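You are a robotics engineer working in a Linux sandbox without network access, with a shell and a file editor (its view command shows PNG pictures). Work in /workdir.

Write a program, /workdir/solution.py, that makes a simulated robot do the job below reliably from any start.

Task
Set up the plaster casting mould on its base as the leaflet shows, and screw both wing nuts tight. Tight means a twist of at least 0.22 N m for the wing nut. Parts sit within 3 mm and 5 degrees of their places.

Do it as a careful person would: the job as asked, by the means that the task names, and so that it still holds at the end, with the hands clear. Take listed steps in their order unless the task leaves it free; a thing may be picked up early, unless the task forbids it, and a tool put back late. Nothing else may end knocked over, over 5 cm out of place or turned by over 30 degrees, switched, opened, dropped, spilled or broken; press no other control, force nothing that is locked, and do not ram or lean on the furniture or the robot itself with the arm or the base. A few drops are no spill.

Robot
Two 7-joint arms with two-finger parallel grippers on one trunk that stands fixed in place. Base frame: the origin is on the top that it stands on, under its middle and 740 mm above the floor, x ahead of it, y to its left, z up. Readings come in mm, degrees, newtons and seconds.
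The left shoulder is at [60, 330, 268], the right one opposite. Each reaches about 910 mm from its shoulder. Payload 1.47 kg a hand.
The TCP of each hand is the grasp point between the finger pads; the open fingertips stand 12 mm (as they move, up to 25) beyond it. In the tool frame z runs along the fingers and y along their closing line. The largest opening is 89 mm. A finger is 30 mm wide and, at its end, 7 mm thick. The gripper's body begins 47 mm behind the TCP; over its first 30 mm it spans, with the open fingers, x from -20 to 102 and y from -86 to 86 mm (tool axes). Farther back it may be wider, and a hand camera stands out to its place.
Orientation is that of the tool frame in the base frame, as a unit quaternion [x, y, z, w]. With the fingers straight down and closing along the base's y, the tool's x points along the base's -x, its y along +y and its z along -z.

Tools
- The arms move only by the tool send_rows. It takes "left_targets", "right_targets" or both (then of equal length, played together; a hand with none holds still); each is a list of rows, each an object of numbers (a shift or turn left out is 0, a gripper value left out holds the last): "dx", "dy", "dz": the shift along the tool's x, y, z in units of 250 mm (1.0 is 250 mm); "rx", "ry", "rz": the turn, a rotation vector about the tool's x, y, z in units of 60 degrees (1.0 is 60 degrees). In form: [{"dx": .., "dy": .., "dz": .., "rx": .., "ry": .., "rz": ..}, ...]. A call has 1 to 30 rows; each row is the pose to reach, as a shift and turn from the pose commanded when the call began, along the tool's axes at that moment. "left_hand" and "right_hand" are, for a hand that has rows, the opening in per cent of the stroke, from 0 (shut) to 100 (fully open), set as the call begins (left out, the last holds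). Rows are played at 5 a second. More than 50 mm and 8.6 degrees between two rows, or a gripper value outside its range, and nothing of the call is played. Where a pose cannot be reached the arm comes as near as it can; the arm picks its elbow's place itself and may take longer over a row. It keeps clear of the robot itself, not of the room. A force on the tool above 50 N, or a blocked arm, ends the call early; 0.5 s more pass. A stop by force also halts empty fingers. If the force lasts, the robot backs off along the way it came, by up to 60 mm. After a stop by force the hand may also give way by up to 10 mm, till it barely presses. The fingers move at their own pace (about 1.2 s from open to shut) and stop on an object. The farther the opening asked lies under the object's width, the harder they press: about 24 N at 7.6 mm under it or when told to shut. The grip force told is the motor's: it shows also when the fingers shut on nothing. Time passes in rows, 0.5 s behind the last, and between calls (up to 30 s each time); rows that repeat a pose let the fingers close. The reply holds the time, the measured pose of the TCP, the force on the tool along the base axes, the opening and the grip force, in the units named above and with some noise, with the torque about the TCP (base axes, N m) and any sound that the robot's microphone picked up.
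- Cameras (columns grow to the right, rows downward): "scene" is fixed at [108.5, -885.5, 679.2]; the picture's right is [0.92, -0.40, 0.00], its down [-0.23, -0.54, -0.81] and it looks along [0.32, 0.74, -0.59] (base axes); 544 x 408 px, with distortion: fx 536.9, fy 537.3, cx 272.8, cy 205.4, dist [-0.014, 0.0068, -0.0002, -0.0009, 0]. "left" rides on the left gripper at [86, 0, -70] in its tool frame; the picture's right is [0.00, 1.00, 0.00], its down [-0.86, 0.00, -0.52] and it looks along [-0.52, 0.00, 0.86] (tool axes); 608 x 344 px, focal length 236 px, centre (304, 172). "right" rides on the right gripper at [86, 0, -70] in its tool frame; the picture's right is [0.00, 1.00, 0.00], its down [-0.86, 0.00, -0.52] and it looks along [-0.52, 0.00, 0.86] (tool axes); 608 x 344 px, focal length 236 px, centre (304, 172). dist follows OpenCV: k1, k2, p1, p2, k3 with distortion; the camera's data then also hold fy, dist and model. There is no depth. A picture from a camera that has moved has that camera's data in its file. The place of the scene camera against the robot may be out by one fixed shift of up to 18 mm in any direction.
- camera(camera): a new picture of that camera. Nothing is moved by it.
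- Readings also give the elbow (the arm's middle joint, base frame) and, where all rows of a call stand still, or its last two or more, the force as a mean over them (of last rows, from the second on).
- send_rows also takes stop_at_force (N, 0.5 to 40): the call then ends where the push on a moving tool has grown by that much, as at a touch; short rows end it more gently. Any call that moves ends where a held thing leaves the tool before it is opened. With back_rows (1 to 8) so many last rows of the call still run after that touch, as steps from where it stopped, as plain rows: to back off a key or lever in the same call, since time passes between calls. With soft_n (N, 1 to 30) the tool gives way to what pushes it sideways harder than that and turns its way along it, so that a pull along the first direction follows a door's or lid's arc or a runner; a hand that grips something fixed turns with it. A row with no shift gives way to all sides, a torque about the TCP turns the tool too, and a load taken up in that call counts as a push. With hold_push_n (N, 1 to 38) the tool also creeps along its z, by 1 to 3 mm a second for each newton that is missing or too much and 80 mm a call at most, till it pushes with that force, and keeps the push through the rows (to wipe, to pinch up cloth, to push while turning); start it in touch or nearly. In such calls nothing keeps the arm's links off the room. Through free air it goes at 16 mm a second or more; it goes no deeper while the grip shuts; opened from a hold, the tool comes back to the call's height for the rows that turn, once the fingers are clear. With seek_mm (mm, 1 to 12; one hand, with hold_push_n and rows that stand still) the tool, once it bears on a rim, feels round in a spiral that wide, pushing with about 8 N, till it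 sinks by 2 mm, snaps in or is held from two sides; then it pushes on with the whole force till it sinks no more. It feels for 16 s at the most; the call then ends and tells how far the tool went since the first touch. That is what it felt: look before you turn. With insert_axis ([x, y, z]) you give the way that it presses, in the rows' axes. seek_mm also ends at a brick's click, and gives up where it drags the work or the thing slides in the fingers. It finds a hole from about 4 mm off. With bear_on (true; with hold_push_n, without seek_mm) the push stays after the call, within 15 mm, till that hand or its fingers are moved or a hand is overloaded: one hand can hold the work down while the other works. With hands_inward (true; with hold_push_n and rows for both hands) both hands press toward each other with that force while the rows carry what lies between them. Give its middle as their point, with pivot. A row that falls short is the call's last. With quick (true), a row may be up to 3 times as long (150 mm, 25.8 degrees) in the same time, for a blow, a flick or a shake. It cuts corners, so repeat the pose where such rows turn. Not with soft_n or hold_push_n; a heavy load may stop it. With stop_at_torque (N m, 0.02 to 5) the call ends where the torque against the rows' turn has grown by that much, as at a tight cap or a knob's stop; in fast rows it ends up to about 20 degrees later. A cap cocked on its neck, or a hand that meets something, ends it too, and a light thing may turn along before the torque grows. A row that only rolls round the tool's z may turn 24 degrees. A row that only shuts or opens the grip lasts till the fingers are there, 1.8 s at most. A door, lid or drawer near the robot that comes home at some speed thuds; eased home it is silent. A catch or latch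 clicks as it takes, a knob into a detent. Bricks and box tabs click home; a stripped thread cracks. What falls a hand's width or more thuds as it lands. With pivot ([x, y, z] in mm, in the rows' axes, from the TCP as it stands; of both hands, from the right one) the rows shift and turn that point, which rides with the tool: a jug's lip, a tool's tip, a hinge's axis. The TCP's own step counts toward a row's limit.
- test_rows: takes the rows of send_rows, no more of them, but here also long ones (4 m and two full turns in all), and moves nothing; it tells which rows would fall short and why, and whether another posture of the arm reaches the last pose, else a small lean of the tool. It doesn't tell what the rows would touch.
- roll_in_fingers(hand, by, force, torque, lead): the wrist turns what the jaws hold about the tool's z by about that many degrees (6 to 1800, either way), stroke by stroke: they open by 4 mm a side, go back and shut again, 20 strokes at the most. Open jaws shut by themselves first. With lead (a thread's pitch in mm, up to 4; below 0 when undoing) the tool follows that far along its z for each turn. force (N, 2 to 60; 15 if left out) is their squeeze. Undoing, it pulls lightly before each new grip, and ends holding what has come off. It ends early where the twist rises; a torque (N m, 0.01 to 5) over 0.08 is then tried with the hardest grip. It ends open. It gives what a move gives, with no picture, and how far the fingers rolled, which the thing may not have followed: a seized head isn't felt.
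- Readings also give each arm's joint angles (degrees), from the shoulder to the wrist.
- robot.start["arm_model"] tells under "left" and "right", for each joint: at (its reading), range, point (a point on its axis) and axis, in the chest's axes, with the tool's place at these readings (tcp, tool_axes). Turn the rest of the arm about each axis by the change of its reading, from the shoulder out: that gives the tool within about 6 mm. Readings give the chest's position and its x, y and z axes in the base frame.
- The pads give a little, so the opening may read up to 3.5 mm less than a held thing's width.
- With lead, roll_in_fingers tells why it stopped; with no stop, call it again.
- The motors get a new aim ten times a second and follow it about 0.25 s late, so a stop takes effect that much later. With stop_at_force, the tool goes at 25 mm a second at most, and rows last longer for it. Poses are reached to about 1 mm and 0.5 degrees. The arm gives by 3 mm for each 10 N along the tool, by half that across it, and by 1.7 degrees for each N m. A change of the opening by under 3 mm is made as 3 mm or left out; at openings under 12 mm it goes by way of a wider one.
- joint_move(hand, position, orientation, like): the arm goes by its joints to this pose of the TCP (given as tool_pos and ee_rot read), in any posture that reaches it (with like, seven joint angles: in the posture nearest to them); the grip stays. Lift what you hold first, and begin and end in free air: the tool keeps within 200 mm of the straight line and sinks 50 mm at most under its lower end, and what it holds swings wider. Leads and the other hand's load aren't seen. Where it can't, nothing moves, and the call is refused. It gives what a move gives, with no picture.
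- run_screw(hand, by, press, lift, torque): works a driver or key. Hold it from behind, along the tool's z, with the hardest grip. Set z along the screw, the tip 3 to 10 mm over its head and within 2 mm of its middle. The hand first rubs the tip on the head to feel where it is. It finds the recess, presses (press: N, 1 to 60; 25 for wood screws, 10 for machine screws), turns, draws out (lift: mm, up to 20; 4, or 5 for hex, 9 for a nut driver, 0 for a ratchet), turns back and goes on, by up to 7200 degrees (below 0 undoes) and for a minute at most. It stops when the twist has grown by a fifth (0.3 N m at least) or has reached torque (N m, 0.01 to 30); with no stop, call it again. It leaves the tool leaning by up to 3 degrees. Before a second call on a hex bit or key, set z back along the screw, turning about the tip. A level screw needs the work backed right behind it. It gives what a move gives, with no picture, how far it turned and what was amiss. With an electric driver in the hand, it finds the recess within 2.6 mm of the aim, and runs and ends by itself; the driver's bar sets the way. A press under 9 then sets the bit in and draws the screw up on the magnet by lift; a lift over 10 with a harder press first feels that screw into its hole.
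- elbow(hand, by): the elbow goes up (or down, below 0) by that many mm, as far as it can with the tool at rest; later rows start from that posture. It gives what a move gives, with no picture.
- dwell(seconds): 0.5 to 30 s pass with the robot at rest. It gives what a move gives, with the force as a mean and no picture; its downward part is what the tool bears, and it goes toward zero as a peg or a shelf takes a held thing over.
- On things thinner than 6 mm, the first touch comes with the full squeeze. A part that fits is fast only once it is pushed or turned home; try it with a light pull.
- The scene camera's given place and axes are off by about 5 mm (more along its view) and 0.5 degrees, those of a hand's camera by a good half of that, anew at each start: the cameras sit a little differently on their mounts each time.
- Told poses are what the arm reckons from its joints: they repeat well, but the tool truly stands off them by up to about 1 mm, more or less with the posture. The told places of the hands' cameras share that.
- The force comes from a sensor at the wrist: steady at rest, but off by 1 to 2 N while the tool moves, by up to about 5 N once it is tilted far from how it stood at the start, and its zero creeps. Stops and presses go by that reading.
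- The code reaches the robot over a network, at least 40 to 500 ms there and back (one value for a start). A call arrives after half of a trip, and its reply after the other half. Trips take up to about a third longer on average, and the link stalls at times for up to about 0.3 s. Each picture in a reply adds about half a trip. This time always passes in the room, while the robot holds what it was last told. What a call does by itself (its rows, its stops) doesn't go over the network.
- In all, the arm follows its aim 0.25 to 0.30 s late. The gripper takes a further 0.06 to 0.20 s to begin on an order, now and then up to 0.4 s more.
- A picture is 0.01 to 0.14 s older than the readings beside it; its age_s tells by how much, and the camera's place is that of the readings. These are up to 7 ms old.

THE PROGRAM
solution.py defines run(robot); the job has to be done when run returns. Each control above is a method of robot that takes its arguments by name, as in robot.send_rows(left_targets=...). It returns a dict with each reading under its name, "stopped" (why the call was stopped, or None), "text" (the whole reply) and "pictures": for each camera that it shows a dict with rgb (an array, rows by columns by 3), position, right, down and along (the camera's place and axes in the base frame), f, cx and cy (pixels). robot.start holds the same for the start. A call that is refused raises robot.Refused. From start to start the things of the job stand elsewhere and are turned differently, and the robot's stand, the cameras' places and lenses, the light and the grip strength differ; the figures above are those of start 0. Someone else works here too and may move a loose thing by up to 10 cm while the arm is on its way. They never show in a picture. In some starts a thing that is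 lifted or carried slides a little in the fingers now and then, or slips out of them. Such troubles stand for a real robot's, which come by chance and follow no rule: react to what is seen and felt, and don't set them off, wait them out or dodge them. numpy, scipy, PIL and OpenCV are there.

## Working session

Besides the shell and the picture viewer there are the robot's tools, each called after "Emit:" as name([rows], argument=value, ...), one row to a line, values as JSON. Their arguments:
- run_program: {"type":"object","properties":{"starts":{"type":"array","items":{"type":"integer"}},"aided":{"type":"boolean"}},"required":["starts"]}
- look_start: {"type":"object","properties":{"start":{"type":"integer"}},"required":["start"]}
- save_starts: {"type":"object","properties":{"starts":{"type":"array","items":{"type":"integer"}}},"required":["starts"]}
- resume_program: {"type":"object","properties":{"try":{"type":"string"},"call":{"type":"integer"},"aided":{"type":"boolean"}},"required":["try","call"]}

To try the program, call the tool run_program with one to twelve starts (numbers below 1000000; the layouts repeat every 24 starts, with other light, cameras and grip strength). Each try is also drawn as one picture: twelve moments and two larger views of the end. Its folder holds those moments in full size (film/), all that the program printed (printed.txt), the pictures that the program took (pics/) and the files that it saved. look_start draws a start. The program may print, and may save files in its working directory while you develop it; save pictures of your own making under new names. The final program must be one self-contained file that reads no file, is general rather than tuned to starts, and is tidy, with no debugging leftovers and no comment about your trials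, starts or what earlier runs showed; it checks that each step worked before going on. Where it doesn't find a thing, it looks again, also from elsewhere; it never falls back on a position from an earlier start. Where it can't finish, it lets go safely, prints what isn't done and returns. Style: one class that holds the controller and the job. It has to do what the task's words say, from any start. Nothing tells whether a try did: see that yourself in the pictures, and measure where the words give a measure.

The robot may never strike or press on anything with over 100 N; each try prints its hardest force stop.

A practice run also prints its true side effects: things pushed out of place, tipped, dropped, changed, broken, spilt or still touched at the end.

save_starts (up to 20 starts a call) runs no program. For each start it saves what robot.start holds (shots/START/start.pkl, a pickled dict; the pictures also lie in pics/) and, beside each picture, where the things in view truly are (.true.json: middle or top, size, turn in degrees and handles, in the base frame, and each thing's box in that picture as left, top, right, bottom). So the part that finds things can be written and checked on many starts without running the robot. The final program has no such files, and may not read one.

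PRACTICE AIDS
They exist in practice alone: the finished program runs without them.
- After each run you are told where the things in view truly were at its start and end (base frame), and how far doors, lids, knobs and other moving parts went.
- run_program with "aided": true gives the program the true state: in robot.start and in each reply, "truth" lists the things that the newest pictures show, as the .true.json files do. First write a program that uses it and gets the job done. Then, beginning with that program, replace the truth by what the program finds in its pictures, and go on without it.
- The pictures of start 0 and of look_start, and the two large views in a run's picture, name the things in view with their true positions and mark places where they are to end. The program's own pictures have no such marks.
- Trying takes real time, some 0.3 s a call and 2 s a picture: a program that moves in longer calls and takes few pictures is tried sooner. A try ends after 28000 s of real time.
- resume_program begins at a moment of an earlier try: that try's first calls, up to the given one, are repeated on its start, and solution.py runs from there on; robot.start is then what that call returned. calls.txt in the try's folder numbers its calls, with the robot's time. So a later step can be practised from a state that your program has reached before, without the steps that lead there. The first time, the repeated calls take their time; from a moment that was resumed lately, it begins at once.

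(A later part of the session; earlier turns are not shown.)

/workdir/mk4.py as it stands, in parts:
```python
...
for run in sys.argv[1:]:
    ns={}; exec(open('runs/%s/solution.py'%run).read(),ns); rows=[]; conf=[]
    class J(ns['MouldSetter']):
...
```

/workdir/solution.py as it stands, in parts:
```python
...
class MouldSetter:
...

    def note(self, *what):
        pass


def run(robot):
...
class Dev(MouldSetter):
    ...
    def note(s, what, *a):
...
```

View /workdir/runs/041_start123/pics/000_scene.png

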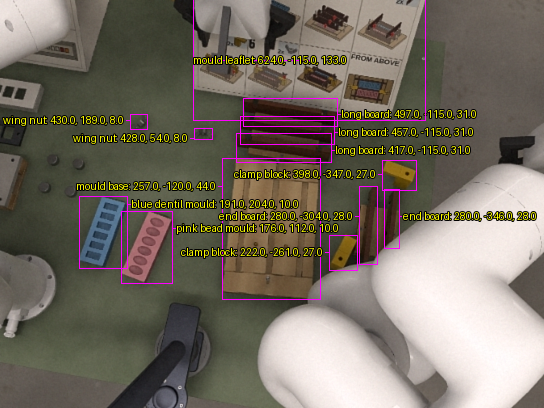

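View /workdir/runs/040_start123/film.png

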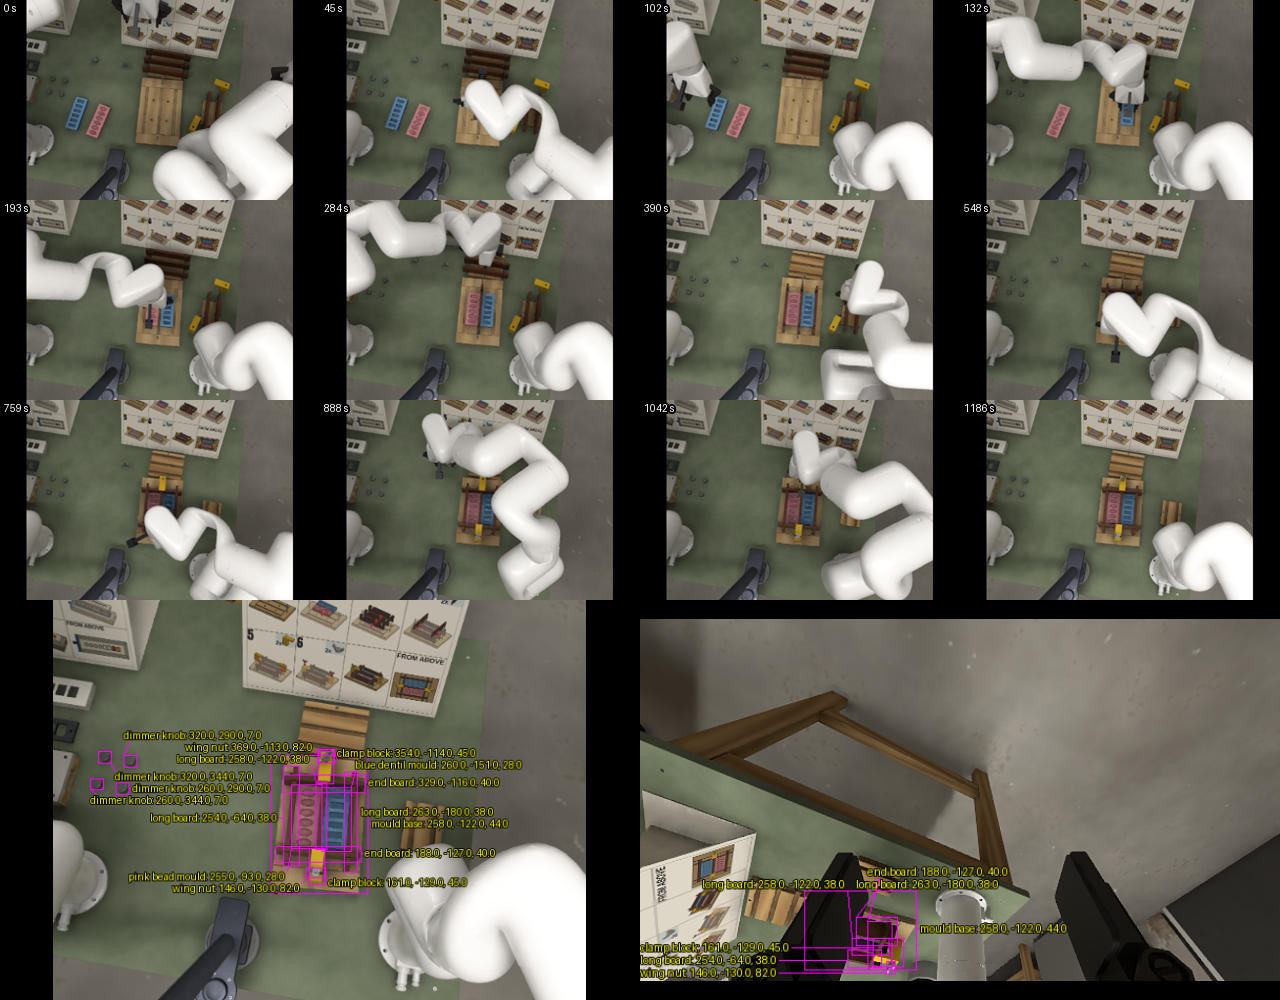

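```bash
cd /workdir; sed -n 1,340p src/vis.py
```

```text
"""Sets up the plaster casting mould as its leaflet shows and screws both wing nuts tight.

Lengths are in mm, angles in degrees, poses are 4 x 4 matrices in the base frame.
"""
from collections import Counter
from contextlib import suppress
from functools import lru_cache, partial
from itertools import product
from types import SimpleNamespace as Record

import cv2
import numpy as np
from scipy.spatial import ConvexHull
from scipy.spatial.transform import Rotation

X, Y, Z = np.eye(3)


# ---------------------------------------------------------------- poses

def shift(x=0.0, y=0.0, z=0.0):
    pose = np.eye(4)
    pose[:3, 3] = x, y, z
    return pose


def turn(axis, degrees):
    pose = np.eye(4)
    pose[:3, :3] = cv2.Rodrigues(np.radians(degrees) * np.asarray(axis, float))[0]
    return pose


def nudge(step):
    """The pose for a shift (first three numbers) and a rotation vector (last three); for rows of those, as many poses."""
    pose = np.tile(np.eye(4), (*step.shape[:-1], 1, 1))
    pose[..., :3, 3], pose[..., :3, :3] = step[..., :3], Rotation.from_rotvec(step[..., 3:], degrees=True).as_matrix()
    return pose


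def step_of(pose):
    return np.r_[pose[:3, 3], Rotation.from_matrix(pose[:3, :3]).as_rotvec(degrees=True)]


def inverse(pose):
    return np.linalg.inv(pose)


def carry(pose, points):
    return np.asarray(points, float) @ pose[:3, :3].T + pose[:3, 3]


def heading(pose):
    return np.degrees(np.arctan2(pose[1, 0], pose[0, 0]))


def wrap(degrees, period=360.0):
    return (degrees + period / 2) % period - period / 2


def length(vectors):
    return np.linalg.norm(vectors, axis=-1)


def unit(vectors):
    return vectors / (length(vectors)[..., None] + 1e-12)


# ---------------------------------------------------------------- shapes, as unions of convex solids

def box(x, y, z):
    return np.array([[a, b, c] for a in x for b in y for c in z], float)


def plate(outline, thickness):
    return np.array([[x, side * thickness / 2, z] for x, z in outline for side in (-1, 1)], float)


def post(x, radius, z, sides=16):
    angles = np.arange(sides) * 2 * np.pi / sides
    return np.array([[x + radius * np.cos(a), radius * np.sin(a), c] for a in angles for c in z])


def bevelled(x0, x1, z0, z1, bevel, thickness):
    """A plate with its two corners at z1 cut off."""
    below = z1 - bevel * np.sign(z1 - z0)
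    return plate([(x0, z0), (x1, z0), (x1, below), (x1 - bevel, z1), (x0 + bevel, z1), (x0, below)], thickness)


def make_shape(solids, spacing=3.0):
    """The faces of each solid, points spread along all edges, and points well inside."""
    faces, points, along, core = [], [], [], []
    for corners in solids:
        hull, first = ConvexHull(corners), len(points)
        faces.append(np.unique(hull.equations.round(5), axis=0))
        for i, neighbours in enumerate(hull.neighbors):
            for k, j in enumerate(neighbours):
                if i < j and hull.equations[i, :3] @ hull.equations[j, :3] < 0.999:
                    a, b = corners[np.delete(hull.simplices[i], k)]
                    count = max(1, round(min(length(b - a) / spacing, 2.5 * length(b - a) ** 0.5)))
                    points += [a + (b - a) * (n + 0.5) / count for n in range(count)]
                    along += [unit(b - a)] * count
        core += [(point + corners.mean(0)) / 2 for point in points[first::3]]
    corners = np.vstack(solids)
    middle = (corners.min(0) + corners.max(0)) / 2
    return Record(faces=faces, corners=corners, points=np.array(points), along=np.array(along), core=np.array(core),
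                  middle=middle, radius=length(corners - middle).max())


def cast(shape, eye, targets):
    """Where the rays from eye to the targets first meet the shape (1 is at the target), and its normal there."""
    rays = targets - eye
    first, normal = np.full(len(rays), np.inf), np.zeros((len(rays), 3))
    for faces in shape.faces:
        slope = rays @ faces[:, :3].T + 1e-12
        reach = -(faces[:, :3] @ eye + faces[:, 3]) / slope
        entering = np.where(slope < 0, reach, -np.inf)
        enter = entering.max(1)
        hit = (enter < np.where(slope > 0, reach, np.inf).min(1)) & (enter > 0) & (enter < first)
        first[hit] = enter[hit]
        normal[hit] = faces[entering[hit].argmax(1), :3]
    return first, normal


def depth_in(shape, points):
    """How deep each point lies in the shape; below zero outside it."""
    return np.max([-(points @ faces[:, :3].T + faces[:, 3]).max(1) for faces in shape.faces], axis=0)


def clearance(shape, pose, others, most=25.0, by="points"):
    """The least room between the shape and the others, up to most; by "core" it tells how deeply they overlap."""
    for other, place in others:
        relative = inverse(pose) @ place
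        if length(carry(relative, other.middle) - shape.middle) < shape.radius + other.radius + most:
            for solid, points in ((shape, carry(relative, getattr(other, by))),
                                  (other, carry(inverse(relative), getattr(shape, by)))):
                near = ((points > solid.corners.min(0) - most) & (points < solid.corners.max(0) + most)).all(1)
                if near.any():
                    most = min(most, -depth_in(solid, points[near]).max())
                if most < -2:
                    return most
    return most


def visible_edges(shape, eye, up, margin):
    """Edge points seen from eye: the way out across each, whether it is on the outline or a top face, and its weight."""
    seen = (1 - cast(shape, eye, shape.points)[0]) * length(shape.points - eye) < 0.3
    points, spread = shape.points[seen], np.cross(shape.along[seen], unit(shape.points[seen] - eye))
    offsets = np.array([-margin, -0.1, 0.1, margin])[:, None, None]
    reach, normal = cast(shape, eye, (points + offsets * unit(spread)).reshape(-1, 3))
    reach, normal = np.minimum(reach.reshape(4, -1), 9.0), normal.reshape(4, -1, 3)
    hit, step = reach < 9, abs(np.diff(reach, axis=0)) * length(points - eye) > 3
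    outline = (hit[1] != hit[2]) & (hit[0] == hit[1]) & (hit[2] == hit[3])
    alike = (normal[:-1] * normal[1:]).sum(2)
    crease = hit.all(0) & ((alike[1] < 0.8) | step[1]) & (alike[0] > 0.9) & (alike[2] > 0.9)
    level = np.where(hit[1:3], normal[1:3] @ up, -2)
    across = unit(spread) * np.where(level[0] >= level[1], 1, -1)[:, None]
    return [values[outline | crease] for values in (points, across, outline, level.max(0) > 0.8, length(spread))]


# ---------------------------------------------------------------- the parts; each has its origin under its middle

BASE_TOP, GROOVE_FLOOR, STUD_TOP = 18.0, 13.0, 88.0
STUD_X, GROOVE_Y, NOTCH_X = 113.0, 58.2, 70.5
FRAME_TOP, CLAMP_TOP, HUB_HEIGHT, RACK_FLOOR = 62.0, 72.0, 10.0, 6.0
WING = [(7.5, 1.0), (18.0, 12.5), (18.0, 18.0), (14.3, 20.0), (6.5, 10.0)]

BASE = make_shape([box((-135, 135), (-85, 85), (0, 16.5)), bevelled(-85, 85, 13, BASE_TOP, 1.5, 193)[:, [1, 0, 2]],
                   bevelled(-135, -96, 13, BASE_TOP, 1.5, 170), bevelled(96, 135, 13, BASE_TOP, 1.5, 170)], 4.0)
SEAMS = np.array([(x, y, BASE_TOP - 0.7) for x in (-95.3, 95.3) for y in range(-80, 81, 4) if abs(abs(y) - 29) < 21 or abs(y) > 66])
STUDS = make_shape([post(side * STUD_X, 4.0, (BASE_TOP, STUD_TOP), 6) for side in (-1, 1)])
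MOULD, SQUEEZED_MOULD = (make_shape([box((-65, 65), (-half, half), (0, 19))], 2.0) for half in (24, 23.25))
LONG_BOARD = make_shape([box((-95, 95), (-4.5, 4.5), (0, 27))] + [
    bevelled(a, b, 26, 49, 2, 9) for a, b in ((-95, -75.7), (-65.3, 65.3), (75.7, 95))], 1.5)
END_BOARD = make_shape([box((-80, 80), (-4.5, 4.5), (22, 44))] + [
    bevelled(a, b, 23, 0, 2, 9) for a, b in ((-80, -63.4), (-53, -5.2), (5.2, 53), (63.4, 80))], 1.5)
CLAMP = make_shape([box((-14, 14), (-12, 12), (0, 45)), box((-14, 46), (-12, 12), (44, 54))], 1.5)
NUT = make_shape([post(0, 8.0, (0, HUB_HEIGHT))] + [
    plate([(side * r, h) for r, h in WING], 3.5) for side in (-1, 1)], 1.0)
RACK = make_shape([box((-64, 64), (5.5 * side, 20 * side), (0, 16)) for side in (-1, 1)], 8.0)
POLE = make_shape([post(20, 52, (0, 105), 12), post(0, 22, (0, 700), 8)], 15.0)
OWN_COLUMN = make_shape([post(0, 63, (0, 12)), post(0, 52, (0, 600), 12)], 15.0)
OTHER_ARM = make_shape([post(0, 125, (0, 600), 12)], 15.0)
FOREARM = make_shape([post(0, 85, (-75, 200), 8)], 15.0)
WORK_SPACE = make_shape([box((-135, 135), (-85, 85), (10, 120))], 15.0)
LEAFLET = make_shape([plate([(-5, 0), (190, 0), (145, 265)], 430)], 10.0)

# Colour ranges against the bench's green: log(red / green), log(blue / green), blue plus half of red, brightness.
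ANY = (-9.0, 9.0)
VARNISH = ((0.16, 0.68), ANY, (0.14, 0.36), (0.35, 1.5))
COLOURS = {
    "bench": [((-0.12, 0.09), (-0.20, 0.11), ANY, (0.15, 1.9))],
    "wood": [((0.12, 0.38), (-0.50, 0.09), ANY, (0.30, 3.0))],
    "pink": [((0.27, 0.75), (0.07, 0.45), (0.32, 9.0), (0.45, 3.0))],
    "blue": [((-0.90, -0.10), (0.22, 0.90), ANY, (0.25, 3.0))],
    "varnish": [VARNISH],
    "brown": [VARNISH, ((0.33, 0.95), (-0.60, 0.10), ANY, (0.10, 0.90))],
    "yellow": [((0.12, 0.60), (-4.0, -0.50), ANY, (0.40, 3.0)), ((0.12, 0.40), (-0.60, -0.25), ANY, (1.2, 3.0))],
    "steel": [((-0.05, 0.22), (0.09, 0.42), ANY, (0.25, 3.0))],
    "white": [((0.02, 0.22), (0.03, 0.35), ANY, (1.00, 3.0))],
}


# ---------------------------------------------------------------- the hand, in the tool's axes

FULL_GAP = 89.0


def fingertip(gap):
    """How far the fingertips stand beyond the TCP; their linkage swings them out as they close."""
    return np.sqrt(55.0 ** 2 - (gap / 2 - 9) ** 2) - 30.0


def finger_solids(gap, grow=0.0):
    tip, inner, solids = fingertip(gap), gap / 2, []
    width = (-16 - grow, 16 + grow)
    for side in (-1, 1):
        solids += [box(width, side * np.array([inner - grow, inner + 7 + grow]), (tip - 45, tip + grow)),
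                   box(width, side * np.array([inner, inner + 13 + grow]), (tip - 45, tip - 10 + grow)),
                   np.vstack([box(width, side * np.array([inner + 1, inner + 19 + grow]), (tip - 38 + grow,)),
                              box(width, side * np.array([inner + 4, 55 + 0.36 * gap + grow]), (tip - 66, tip - 85))])]
    return solids


FINGER_ENDS = make_shape([box((-14.7, 15), side * (FULL_GAP / 2 + np.array([0.2, 7.6])), (-30, fingertip(FULL_GAP) - 1.4))
                          for side in (-1, 1)], 1.0)


@lru_cache
def hand_shape(gap):
    body = [box((-38, 38), (-56, 56), (-130, -45)), box((-62, 102), (-24, 24), (-130, -66)),
            post(0, 58, (-280, -130), 10)]
    return make_shape(finger_solids(gap) + body, 5.0)


# ---------------------------------------------------------------- pictures

MAP_CELL, GAMMA = 2.0, 2.2


def chroma(rgb):
    logs = np.log(cv2.GaussianBlur(rgb, (0, 0), 0.7) + 4.0)
    return logs[..., 0] - logs[..., 1], logs[..., 2] - logs[..., 1]


def bench_colour(pictures):
    """The commonest greenish colour, which all other colours are judged against."""
    rgb = np.vstack([picture["rgb"] for picture in pictures]).astype(np.float32)
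    red, blue = chroma(rgb)
    chosen = (red < 0.1) & (blue < -0.08) & (red + blue < -0.16) & (rgb[..., 1] > 60)
    for spread in (0.1, 0.06, 0.04):
        chosen = (np.hypot(red - np.median(red[chosen]), blue - np.median(blue[chosen])) < spread) & (rgb[..., 1] > 60)
    return np.median(red[chosen]), np.median(blue[chosen])


def told_pose(picture):
    pose = shift(*picture["position"])
    pose[:3, :3] = Rotation.from_matrix(np.transpose([picture[axis] for axis in ("right", "down", "along")])).as_matrix()
    return pose


def make_view(picture, bench, camera, misfit, gap):
    """camera is the camera's told pose on the tool, misfit its true pose against the told one."""
    told = told_pose(picture)
    tool = told @ inverse(camera)
    rgb = picture["rgb"].astype(np.float32)
    matrix = np.array([[picture["f"], 0, picture["cx"]], [0, picture.get("fy", picture["f"]), picture["cy"]], [0, 0, 1]])
    if "dist" in picture:
        rgb = cv2.undistort(rgb, matrix, np.asarray(picture["dist"], float))
    red, blue = np.subtract(chroma(rgb), np.float32(bench)[:, None, None])
    fingers = finger_solids(gap, 1.0)
    light = cv2.GaussianBlur(rgb ** GAMMA, (0, 0), 0.6)
    view = Record(light=light, rgb=light ** (1 / GAMMA), told=told, pose=told @ misfit, tool=tool, maps={},
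                  focal=matrix[[0, 1], [0, 1]], centre=matrix[:2, 2] - 0.5, clear=np.ones_like(red),
                  tones=(red, blue, blue + red / 2, rgb.max(2) / 118), blockers=[(make_shape(fingers, 50.0), tool)])
    for corners in fingers:
        cv2.fillConvexPoly(view.clear, cv2.convexHull(project(view, carry(tool, corners)).astype(np.int32)), 0.0)
    return view


def colour_map(view, colour):
    """How well each pixel fits the colour, from 0 to 1."""
    if colour not in view.maps:
        inside = [[np.minimum(tone - low, high - tone) / soft
                   for tone, (low, high), soft in zip(view.tones, ranges, (0.08, 0.08, 0.06, 0.1))]
                  for ranges in COLOURS[colour]]
        view.maps[colour] = np.clip(np.min(inside, axis=1).max(0) + 0.5, 0, 1).astype(np.float32)
    return view.maps[colour]


def project(view, points):
    local = (points - view.pose[:3, 3]) @ view.pose[:3, :3]
    return local[..., :2] / np.maximum(local[..., 2:], 1.0) * view.focal + view.centre


def on_level(view, pixels, height):
    """Where the pixels' rays meet the level plane at that height."""
    rays = np.c_[(pixels - view.centre) / view.focal, np.ones(len(pixels))] @ view.pose[:3, :3].T
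    return view.pose[:3, 3] + rays * ((height - view.pose[2, 3]) / np.minimum(rays[:, 2], -0.05))[:, None]


def in_picture(view, pixels, border=2):
    return ((pixels > border) & (pixels < np.array(view.rgb.shape[1::-1]) - 1 - border)).all(-1)


def unblocked(view, points, blockers=()):
    free = in_picture(view, project(view, points))
    for shape, pose in [*view.blockers, *blockers]:
        eye, targets = carry(inverse(pose), view.pose[:3, 3]), carry(inverse(pose), points)
        near = free & (length(np.cross(unit(targets - eye), shape.middle - eye)) < shape.radius)
        if near.any():
            free[near] = cast(shape, eye, targets[near])[0] > 0.998
    return free


def sample(image, pixels):
    pixels = pixels.astype(np.float32)
    return cv2.remap(image, pixels[..., 0], pixels[..., 1], cv2.INTER_LINEAR, borderMode=cv2.BORDER_REPLICATE)


def edges_in_view(view, shape, pose, blockers=()):
    """The shape's edges that nothing hides from the view; those that run in a rare direction weigh more."""
    eye = carry(inverse(pose), view.pose[:3, 3])
    margin = np.clip(2.0 * length(shape.middle - eye) / view.focal[0], 0.5, 1.6)
    points, across, *more = visible_edges(shape, eye, pose[2, :3], margin)
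    sides = carry(pose, np.vstack([points - margin * across, points + margin * across]))
    free = unblocked(view, sides, blockers).reshape(2, -1).all(0)
    points, across, outline, top, weight = (values[free] for values in (points, across, *more))
    weight = weight / (((across @ across.T) ** 2) @ weight + 3) ** 0.6
    return points, across, outline, top, weight * len(weight) / (weight.sum() + 1e-9)


def colour_fit(inner, outer, outline, top):
    """How well the colours on both sides suit an edge; steep faces mirror their surroundings, so they tell nothing."""
    return np.where(top, (0.2 + 0.8 * inner) * (1 - 0.4 * outer * outline), 0.8)


def match(view, colour, edges, poses, band):
    """For each pose, how well the picture shows these edges to within band, from 0 to 1."""
    points, across, outline, top, weight = edges
    sides = [project(view, (points + offset * across) @ poses[:, :3, :3].transpose(0, 2, 1) + poses[:, None, :3, 3])
```

```bash
cd /workdir; sed -n 341,660p src/vis.py
```

```text
             for offset in (-band, band)]
    inner, outer = (sample(view.rgb, side) for side in sides)
    contrast = np.clip(length(inner - outer) / (0.12 * length(inner + outer) + 4), 0, 1)
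    inner, outer = (sample(colour_map(view, colour), side) for side in sides)
    good = colour_fit(inner, outer, outline, top) * np.maximum(contrast, inner - outer)
    return np.where(in_picture(view, sides[0], 0), good, 0.3) @ weight / len(weight)


def edge_offsets(view, colour, pixels, normals, outline, top, reach):
    """How many pixels along its normal each edge truly lies, and how sure that is. With no outline they are dark seams."""
    steps = np.arange(-reach - 2.0, reach + 2.01, 0.5)
    line = pixels[:, None] + steps[:, None] * normals[:, None]
    tangent = normals[:, None, ::-1] * (0.8, -0.8)
    light, likely = (sum(sample(image, line + k * tangent) for k in (-1, 0, 1)) / 3
                     for image in (view.light, colour_map(view, colour)))
    inner, outer, both = likely[:, :-8], likely[:, 8:], np.array([light ** (1 / GAMMA), light])
    if outline is None:
        slope, fits = length(both[:, :, :-6] + both[:, :, 6:]) - 2 * length(both[:, :, 3:-3]), inner * outer
    else:
        slope, fits = length(both[:, :, 4:-2] - both[:, :, 2:-4]), colour_fit(inner, outer, outline[:, None], top[:, None])
    before, peak, after = slope[..., :-2], slope[..., 1:-1], slope[..., 2:]
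    merit = (peak[1] >= before[1]) & (peak[1] > after[1]) & (peak[0] > 2.0)
    merit = merit * fits * peak[0] / (abs(peak[0]) + 10) * np.exp(-0.7 * (steps[4:-4] / reach) ** 2)
    best = np.arange(len(pixels)), merit.argmax(1)
    curve = np.minimum((before - 2 * peak + after)[1][best], -1e-6)
    return steps[4:-4][best[1]] + np.clip(0.25 * (before - after)[1][best] / curve, -0.5, 0.5), merit[best]


def edge_equations(view, colour, edges, pose, reach):
    """Pixel errors of the edges, their weights, and how a nudge of the part or of the camera changes them."""
    points, across, outline, top, weight = edges
    if len(points) < 5:
        return np.zeros(0), np.zeros(0), np.zeros(0), np.zeros((0, 6)), np.zeros((0, 6))
    local = carry(inverse(view.pose) @ pose, points)
    plane = across @ (view.pose[:3, :3].T @ pose[:3, :3]).T
    normals = unit(plane[:, :2])
    errors, sure = edge_offsets(view, colour, project(view, carry(pose, points)), normals, outline, top, reach)
    by_point = np.c_[normals, -(normals * local[:, :2]).sum(1) / local[:, 2]] * view.focal[0] / local[:, 2:]
    in_part = by_point @ view.pose[:3, :3].T @ pose[:3, :3]
    by_part = np.c_[in_part, np.radians(np.cross(points, in_part))]
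    by_camera = -np.c_[by_point, np.radians(np.cross(local, by_point))]
    sure = sure / (1 + (errors / (0.35 * reach)) ** 2) ** 2
    return errors, weight * sure, weight * np.sqrt(sure), by_part, by_camera


def all_equations(views, kind, pose, blockers, reach):
    equations = []
    for view in views:
        equations.append(edge_equations(view, kind.colour, edges_in_view(view, kind.shape, pose, blockers), pose, reach))
        if kind.shape is BASE:
            seams = SEAMS[unblocked(view, carry(pose, SEAMS), blockers)]
            across = unit(np.cross(Y, seams - carry(inverse(pose), view.pose[:3, 3])))
            equations.append(edge_equations(view, kind.colour, (seams, across, None, None, 1.0), pose, reach))
    return map(np.concatenate, zip(*equations))


def refine(views, kind, pose, frame, spread, blockers=(), reaches=(3, 3, 2, 1.5, 1.5)):
    """Fits the pose to the pictures' edges; spread tells how far it may well shift along and turn about the frame's axes.

    Also tells how sharply the pictures then show the edges in their places, from 0 to 1."""
    relative = inverse(pose) @ frame
    axes, total = relative[:3, :3], np.zeros(6)
    freedom = np.block([[axes, np.radians(np.cross(relative[:3, 3], axes.T).T)], [0 * axes, axes]]) * spread
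    for reach in reaches:
        errors, weights, sharp, by_part, _ = all_equations(views, kind, pose, blockers, reach)
        slopes = by_part @ freedom
        step = np.linalg.solve(slopes.T @ (slopes * weights[:, None]) + np.eye(6), slopes.T @ (errors * weights) - total)
        total += step
        pose = pose @ nudge(freedom @ step)
    return pose, sharp.sum() / (len(sharp) + 10)


def finger_edges(view):
    """The outline of the open fingers' ends, whose place on the tool is known."""
    edges = visible_edges(FINGER_ENDS, carry(inverse(view.tool), view.pose[:3, 3]), np.zeros(3), 0.8)
    chosen = edges[2] & (edges[0][:, 2] > fingertip(FULL_GAP) - np.where(edges[0][:, 0] > 0, 10, 27))
    return [values[chosen] for values in edges]


def finger_equations(view, reach):
    *fit, by_part, by_camera = edge_equations(view, "bench", finger_edges(view), view.tool, reach)
    return *fit, 0 * by_part, by_camera


def rough_misfit(views):
    """The shift of a camera against its told pose that best explains where its views show the open fingers."""
    shifts = nudge(grid(span(9, 1), span(9, 1), span(18, 2), [0], [0], [0]))
    scores = [match(view, "bench", finger_edges(view), view.pose @ inverse(view.told @ shifts) @ view.tool, 0.8) for view in views]
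    return shifts[np.sum(scores, 0).argmax()]


def calibrate(views, misfit, reaches, base=None):
    """Fits how one camera truly sits against its told pose to its views of the open fingers and, if given, of the base."""
    likely = np.array([10, 10, 1, 0.01, 0.01, 10, 3, 3, 6, 0.3, 0.3, 0.3])
    total = np.r_[np.zeros(6), step_of(misfit)] / likely
    for reach in reaches:
        for view in views:
            view.pose = view.told @ nudge((total * likely)[6:])
        equations = [finger_equations(view, reach) for view in views]
        if base:
            pose = base.pose @ nudge((total * likely)[:6])
            equations.append(all_equations(views, base.kind, pose, [(STUDS, pose)], reach))
        errors, weights, _, by_part, by_camera = map(np.concatenate, zip(*equations))
        slopes = np.c_[by_part, by_camera] * likely
        total += np.linalg.solve(slopes.T @ (slopes * weights[:, None]) + np.eye(12), slopes.T @ (errors * weights) - total)
    return nudge((total * likely)[6:])


def grid(*ranges):
    return np.stack(np.meshgrid(*ranges, indexing="ij"), -1).reshape(-1, len(ranges))


def plan_map(views, colour, height, corner, size):
    """How well the views agree on the colour over a level plane, in cells of MAP_CELL from the corner on."""
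    total, count = np.zeros(size[::-1], np.float32), np.zeros(size[::-1], np.float32)
    for view in views:
        lens = np.array([[view.focal[0], 0, view.centre[0], 0], [0, view.focal[1], view.centre[1], 0], [0, 0, 1, 0]])
        cells = np.array([[MAP_CELL, 0, corner[0]], [0, MAP_CELL, corner[1]], [0, 0, height], [0, 0, 1]])
        seen, likely = (cv2.warpPerspective(image, lens @ inverse(view.pose) @ cells, tuple(size),
                                            flags=cv2.INTER_LINEAR | cv2.WARP_INVERSE_MAP)
                        for image in (view.clear, view.clear * colour_map(view, colour)))
        total, count = total + likely, count + seen
    return total / (count + 0.05)


def template_cells(radius):
    """The places in the plan of a square template's cells."""
    half = int(radius / MAP_CELL)
    return grid(*[np.arange(-half, half + 1.0) * MAP_CELL] * 2)[:, ::-1].reshape(2 * half + 1, -1, 2)


def best_fits(plan, template, yaws, area, most, apart):
    """The level poses in the area at which the template fits best; plan(corner, size) gives the map."""
    half = len(template) // 2
    size = (np.subtract(area[1], area[0]) / MAP_CELL).astype(int) + 2 * half + 1
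    likely = plan(np.array(area[0]) - half * MAP_CELL, size)
    score, best_yaw = np.full(size[::-1] - 2 * half, -1.0), np.zeros(size[::-1] - 2 * half)
    for yaw in yaws:
        turned = cv2.warpAffine(np.float32(template), cv2.getRotationMatrix2D((half, half), -yaw, 1), template.shape)
        fit = cv2.matchTemplate(likely, turned, cv2.TM_CCORR)
        best_yaw[fit > score], score = yaw, np.maximum(fit, score)
    poses = []
    while len(poses) < most and score.max() > 0.15:
        row, column = np.unravel_index(score.argmax(), score.shape)
        poses.append(shift(*np.add(area[0], (column * MAP_CELL, row * MAP_CELL))) @ turn(Z, best_yaw[row, column]))
        cv2.circle(score, (int(column), int(row)), int(apart / MAP_CELL), -1.0, -1)
    return poses


def propose(views, kind, rest, area, most):
    """The likeliest poses of a part that lies in the area as rest does, anywhere and turned any way."""
    rest = shift(*-carry(rest, kind.shape.middle)[:2]) @ rest
    corners = carry(rest, kind.shape.corners)
    cells = template_cells(length(corners[:, :2]).max() + 12)
    heights = np.linspace(corners[:, 2].min() + 1, corners[:, 2].max() - 1.7, 5)
    cuts = [depth_in(kind.shape, carry(inverse(rest), np.insert(cells.reshape(-1, 2), 2, height, 1))) for height in heights]
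    best = np.argmax([(cut > -0.3).sum() * (100 + height) for cut, height in zip(cuts, heights)])
    cut = cuts[best].reshape(len(cells), -1)
    inside, around = cut > -0.3, (cut < -1.5) & (cut > -9)
    symmetric = depth_in(kind.shape, carry(inverse(rest) @ turn(Z, 180), corners)).min() > -1
    yaws = np.linspace(0, 360, 2 * int(np.clip(0.65 * len(cells), 15, 60)), endpoint=False)
    places = best_fits(partial(plan_map, views, kind.top_colour, heights[best]), inside / inside.sum() - around / around.sum(),
                       yaws[:len(yaws) // 2] if symmetric else yaws, area, most, 20)
    return [place @ turn(Z, flip) @ rest for place in places for flip in ((0,) if symmetric else (0, 180))]


def find_leaflets(views):
    """The leaflets lean back from a straight foot, white against the bench, at the far side of the work."""
    def plan(corner, size):
        return plan_map(views, "white", 0, corner, size) - plan_map(views, "bench", 0, corner, size)
    x, y = template_cells(214).transpose(2, 0, 1)
    strip = (abs(x) < 13) & (abs(y) < 210)
    return best_fits(plan, strip * (np.sign(x) + 0.5) / strip.sum() / 2, range(-20, 21, 2), ((380, -560), (680, 640)), 2, 400)


def judge(views, kind, poses, blockers=(), pixels=1.5):
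    """How well the views bear out that the part is there, from 0 to 1, for poses that lie near the first."""
    scores, weights = [np.zeros(len(poses))], [2.0]
    for view in views:
        edges = edges_in_view(view, kind.shape, poses[0], blockers)
        if len(edges[0]) >= 10:
            band = pixels * length(carry(poses[0], edges[0]) - view.pose[:3, 3]).mean() / view.focal[0]
            scores.append(match(view, kind.colour, edges, np.asarray(poses), band))
            weights.append(min(len(edges[0]), 60) / band)
    return np.average(scores, 0, weights)


def locate(views, kind, pose, frame, ranges, spread, blockers=(), starts=3):
    """The sharpest fit, begun from the likeliest of the nudges that the six ranges span in the frame's axes."""
    steps = grid(*ranges)
    poses = frame @ nudge(steps) @ inverse(frame) @ pose
    scale = np.repeat([1, min(kind.shape.radius / 60, 1)], 3)
    steps = steps * scale
    scores, fits = judge(views, kind, [pose, *poses], blockers)[1:] - 0.002 * length(steps), []
    while len(fits) < starts and scores.max() > -1:
        best = scores.argmax()
        fit, sharp = refine(views, kind, poses[best], frame, spread, blockers)
        change = step_of(inverse(frame) @ fit @ inverse(pose) @ frame) * scale
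        fits.append((fit, sharp - 0.004 * length(change)))
        scores[length(steps - steps[best]) < 3] = -1
    return max(fits, key=lambda fit: fit[1])


def known_depth(view, things):
    """For every second pixel, how far ahead the nearest of the things lies."""
    rows, columns = view.clear[::2, ::2].shape
    rays = np.c_[(2 * grid(range(rows), range(columns))[:, ::-1] - view.centre) / view.focal, np.ones(rows * columns)]
    depth = np.full(len(rays), 1e4, np.float32)
    for shape, pose in things:
        eye, targets = carry(inverse(pose), view.pose[:3, 3]), carry(inverse(pose) @ view.pose, rays)
        near = length(np.cross(unit(targets - eye), shape.middle - eye)) < shape.radius
        depth[near] = np.minimum(depth[near], cast(shape, eye, targets[near])[0])
    return depth.reshape(rows, columns)


def hunt(views, kind, area, others, alike, most=5):
    """The poses, tilted any way, in which the part best covers its colour; alike are things of that colour."""
    layers = []
    for view in views:
        explained = cv2.resize(np.float32(known_depth(view, alike) < 1e4), view.clear.shape[::-1])
        likely = colour_map(view, kind.colour)
        inner = np.clip(2 * cv2.GaussianBlur(likely, (0, 0), 2.5) - 1, 0, 1)
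        likely = cv2.dilate(likely, np.ones((3, 3))) * (1 - 0.3 * inner) * (1 - 0.45 * cv2.dilate(explained, np.ones((5, 5))))
        layers.append((view, cv2.GaussianBlur(likely, (0, 0), 0.7), known_depth(view, [*others, *view.blockers])))

    def cover(points):
        total, count = 0.0, 0.0
        for view, likely, depth in layers:
            pixels = project(view, points)
            seen = in_picture(view, pixels) & ((points - view.pose[:3, 3]) @ view.pose[:3, 2] < sample(depth, pixels / 2) + 1.5)
            total, count = total + seen * sample(likely, pixels), count + seen
        return ((total + 0.2) / (count + 1) * np.clip(1.5 + points[..., 2] / 4, 0, 1)).mean(1)

    random, shape = np.random.default_rng(0), kind.shape
    outline = (shape.points - shape.middle)[random.permutation(len(shape.points))[:60]]
    places = random.uniform((*area[0], 0), (*area[1], 95), (30000, 10, 3))
    scores = np.concatenate([cover(block[:, None]) for block in places.transpose(1, 0, 2)])
    places = places.transpose(1, 0, 2).reshape(-1, 3)[np.argsort(-scores)[:3000]]
    turns, scores = Rotation.random(len(places), random), np.zeros(len(places))
    for step in np.geomspace(shape.radius / 3, 0.5, 70):
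        size = step * random.uniform(0, 1, (len(places), 1))
        new_places = places + size * random.normal(size=places.shape)
        new_turns = turns * Rotation.from_rotvec(size * random.normal(size=places.shape) / outline.std(0) / 3)
        new_scores = cover(outline @ new_turns.as_matrix().transpose(0, 2, 1) + new_places[:, None])
        both = np.r_[scores, new_scores]
        kept = np.arange(len(scores)) + len(scores) * (new_scores > scores)
        kept = kept[np.argsort(-both[kept])[:int(0.96 * len(kept)) + 10]]
        places, turns, scores = np.r_[places, new_places][kept], Rotation.concatenate([turns, new_turns])[kept], both[kept]
    poses = []
    for place, rotation in zip(places, turns):
        pose = nudge(np.r_[place, rotation.as_rotvec(degrees=True)]) @ shift(*-shape.middle)
        points = carry(pose, shape.core)
        if len(poses) < most and all((depth_in(shape, carry(inverse(other), points)) > 0).mean() < 0.75 for other in poses):
            poses.append(pose)
    return poses


def locate_fallen(views, kind, pose, blockers):
    """The pose that fits the views best, near the given one or near one of its half turns."""
    random, middle = np.random.default_rng(0), shift(*kind.shape.middle)
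    spread = kind.shape.points.var(0)
    scale = np.r_[1, 1, 1, np.degrees(1 / np.sqrt(spread.sum() - spread))]
    for pixels in np.geomspace(min(kind.shape.radius / 7, 6), 1.5, 6):
        for _ in range(2):
            steps = random.normal(size=(150, 6)) * scale * pixels * 0.7
            scores = judge(views, kind, [pose, *pose @ middle @ nudge(steps) @ inverse(middle)], blockers, pixels)[1:]
            pose = pose @ middle @ nudge(steps[np.argsort(-scores)[:12]].mean(0)) @ inverse(middle)
        turned = [pose @ middle @ turn(axis, 180) @ inverse(middle) for axis in (0 * X, X, Y, Z)]
        pose = max(turned, key=lambda pose: judge(views, kind, [pose], blockers, pixels)[0] + 0.004 * pose[2, 2])
    return refine(views, kind, pose, pose @ middle, (5, 5, 5, 10, 10, 10), blockers)[0]


def span(most, step):
    return np.arange(-most, most + step / 2, step)


def level_frame(kind, pose):
    return shift(*carry(pose, kind.shape.middle)) @ turn(Z, heading(pose))


def lying_nut(kind, pose):
    return kind.shape is NUT and pose[2, 2] < 0.6 and abs(pose[2, 0]) < 0.5


def unrolled(kind, pose):
    """A lying nut may have rolled onto one wing; this is its pose with the wings level."""
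    return pose @ turn(Z, -np.degrees(np.arctan(pose[2, 0] / (pose[2, 1] + 1e-9)))) if lying_nut(kind, pose) else pose


def leeway(kind, pose):
    """How far a resting part may well be from where it is thought to be, along and about its level axes."""
    return 10, 10, 0.1, 0.05, 10 if lying_nut(kind, pose) else 0.05, 10


def locate_resting(views, kind, pose, blockers):
    """The pose near the given one that fits the views best, for a part that rests on something level."""
    ranges = span(12, 1), span(3, 1), [0], [0], [0], span(3, 1) * 60 / kind.shape.radius
    if lying_nut(kind, pose):
        ranges = span(4, 1), span(4, 1), [0], [0], span(20, 10), span(12, 4)
    return locate(views, kind, unrolled(kind, pose), level_frame(kind, pose), ranges, leeway(kind, pose), blockers)[0]


def locate_roughly(views, kind, pose, blockers):
    """Like locate_resting, for a part that may have been pushed or turned some way."""
    poses = pose @ nudge(grid(span(12, 3), span(24, 3), [0], [0], [0], span(12, 1.5)))
    return poses[judge(views, kind, [pose, *poses], blockers, 3)[1:].argmax()]


def locate_held(view, kind, pose, width):
    """The pose of a part between the fingers; it is taken to have slid down only where the picture clearly says so."""
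    kind = Record(colour=kind.colour, shape=SQUEEZED_MOULD if kind.shape is MOULD else kind.shape)
    pads = view.tool @ shift(z=fingertip(width) - 8)
    pose, sharp = locate([view], kind, pose, pads, (span(2, 0.5), span(1.5, 0.3), [0], [0], [0], span(1, 0.5)),
                         (2, 1, 0.3, 0.05, 0.2, 0.5), starts=1)
    slid, sharper = locate([view], kind, pose, pads, (span(12, 0.8), [0], np.arange(-2, 13, 2), [0], span(18, 2), [0]),
                           (10, 1, 10, 0.05, 10, 0.5), starts=5)
    return slid if sharper > sharp + 0.11 and carry(slid, kind.shape.middle)[2] < carry(pose, kind.shape.middle)[2] + 0.3 else pose
```

```bash
cd /workdir; cat > build.py <<'E'
import re, sys
parts=['vis','arm','job']+sys.argv[1:]
text=''.join(open(f'src/{p}.py').read() for p in parts)
if len(sys.argv)==1:
    text=text.replace('\n    def note(self, *what):\n        pass\n','')
    text=re.sub(r'^ *self\.note\(.*\n','',text,flags=re.M)
open('solution.py','w').write(text)
E
python build.py; python -m pyflakes solution.py 2>&1 | head; grep -c note solution.py; wc solution.py; python build.py dev cfg main
```

```text
python3.13: No module named pyflakes
0
 1669 10902 89854 solution.py
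```

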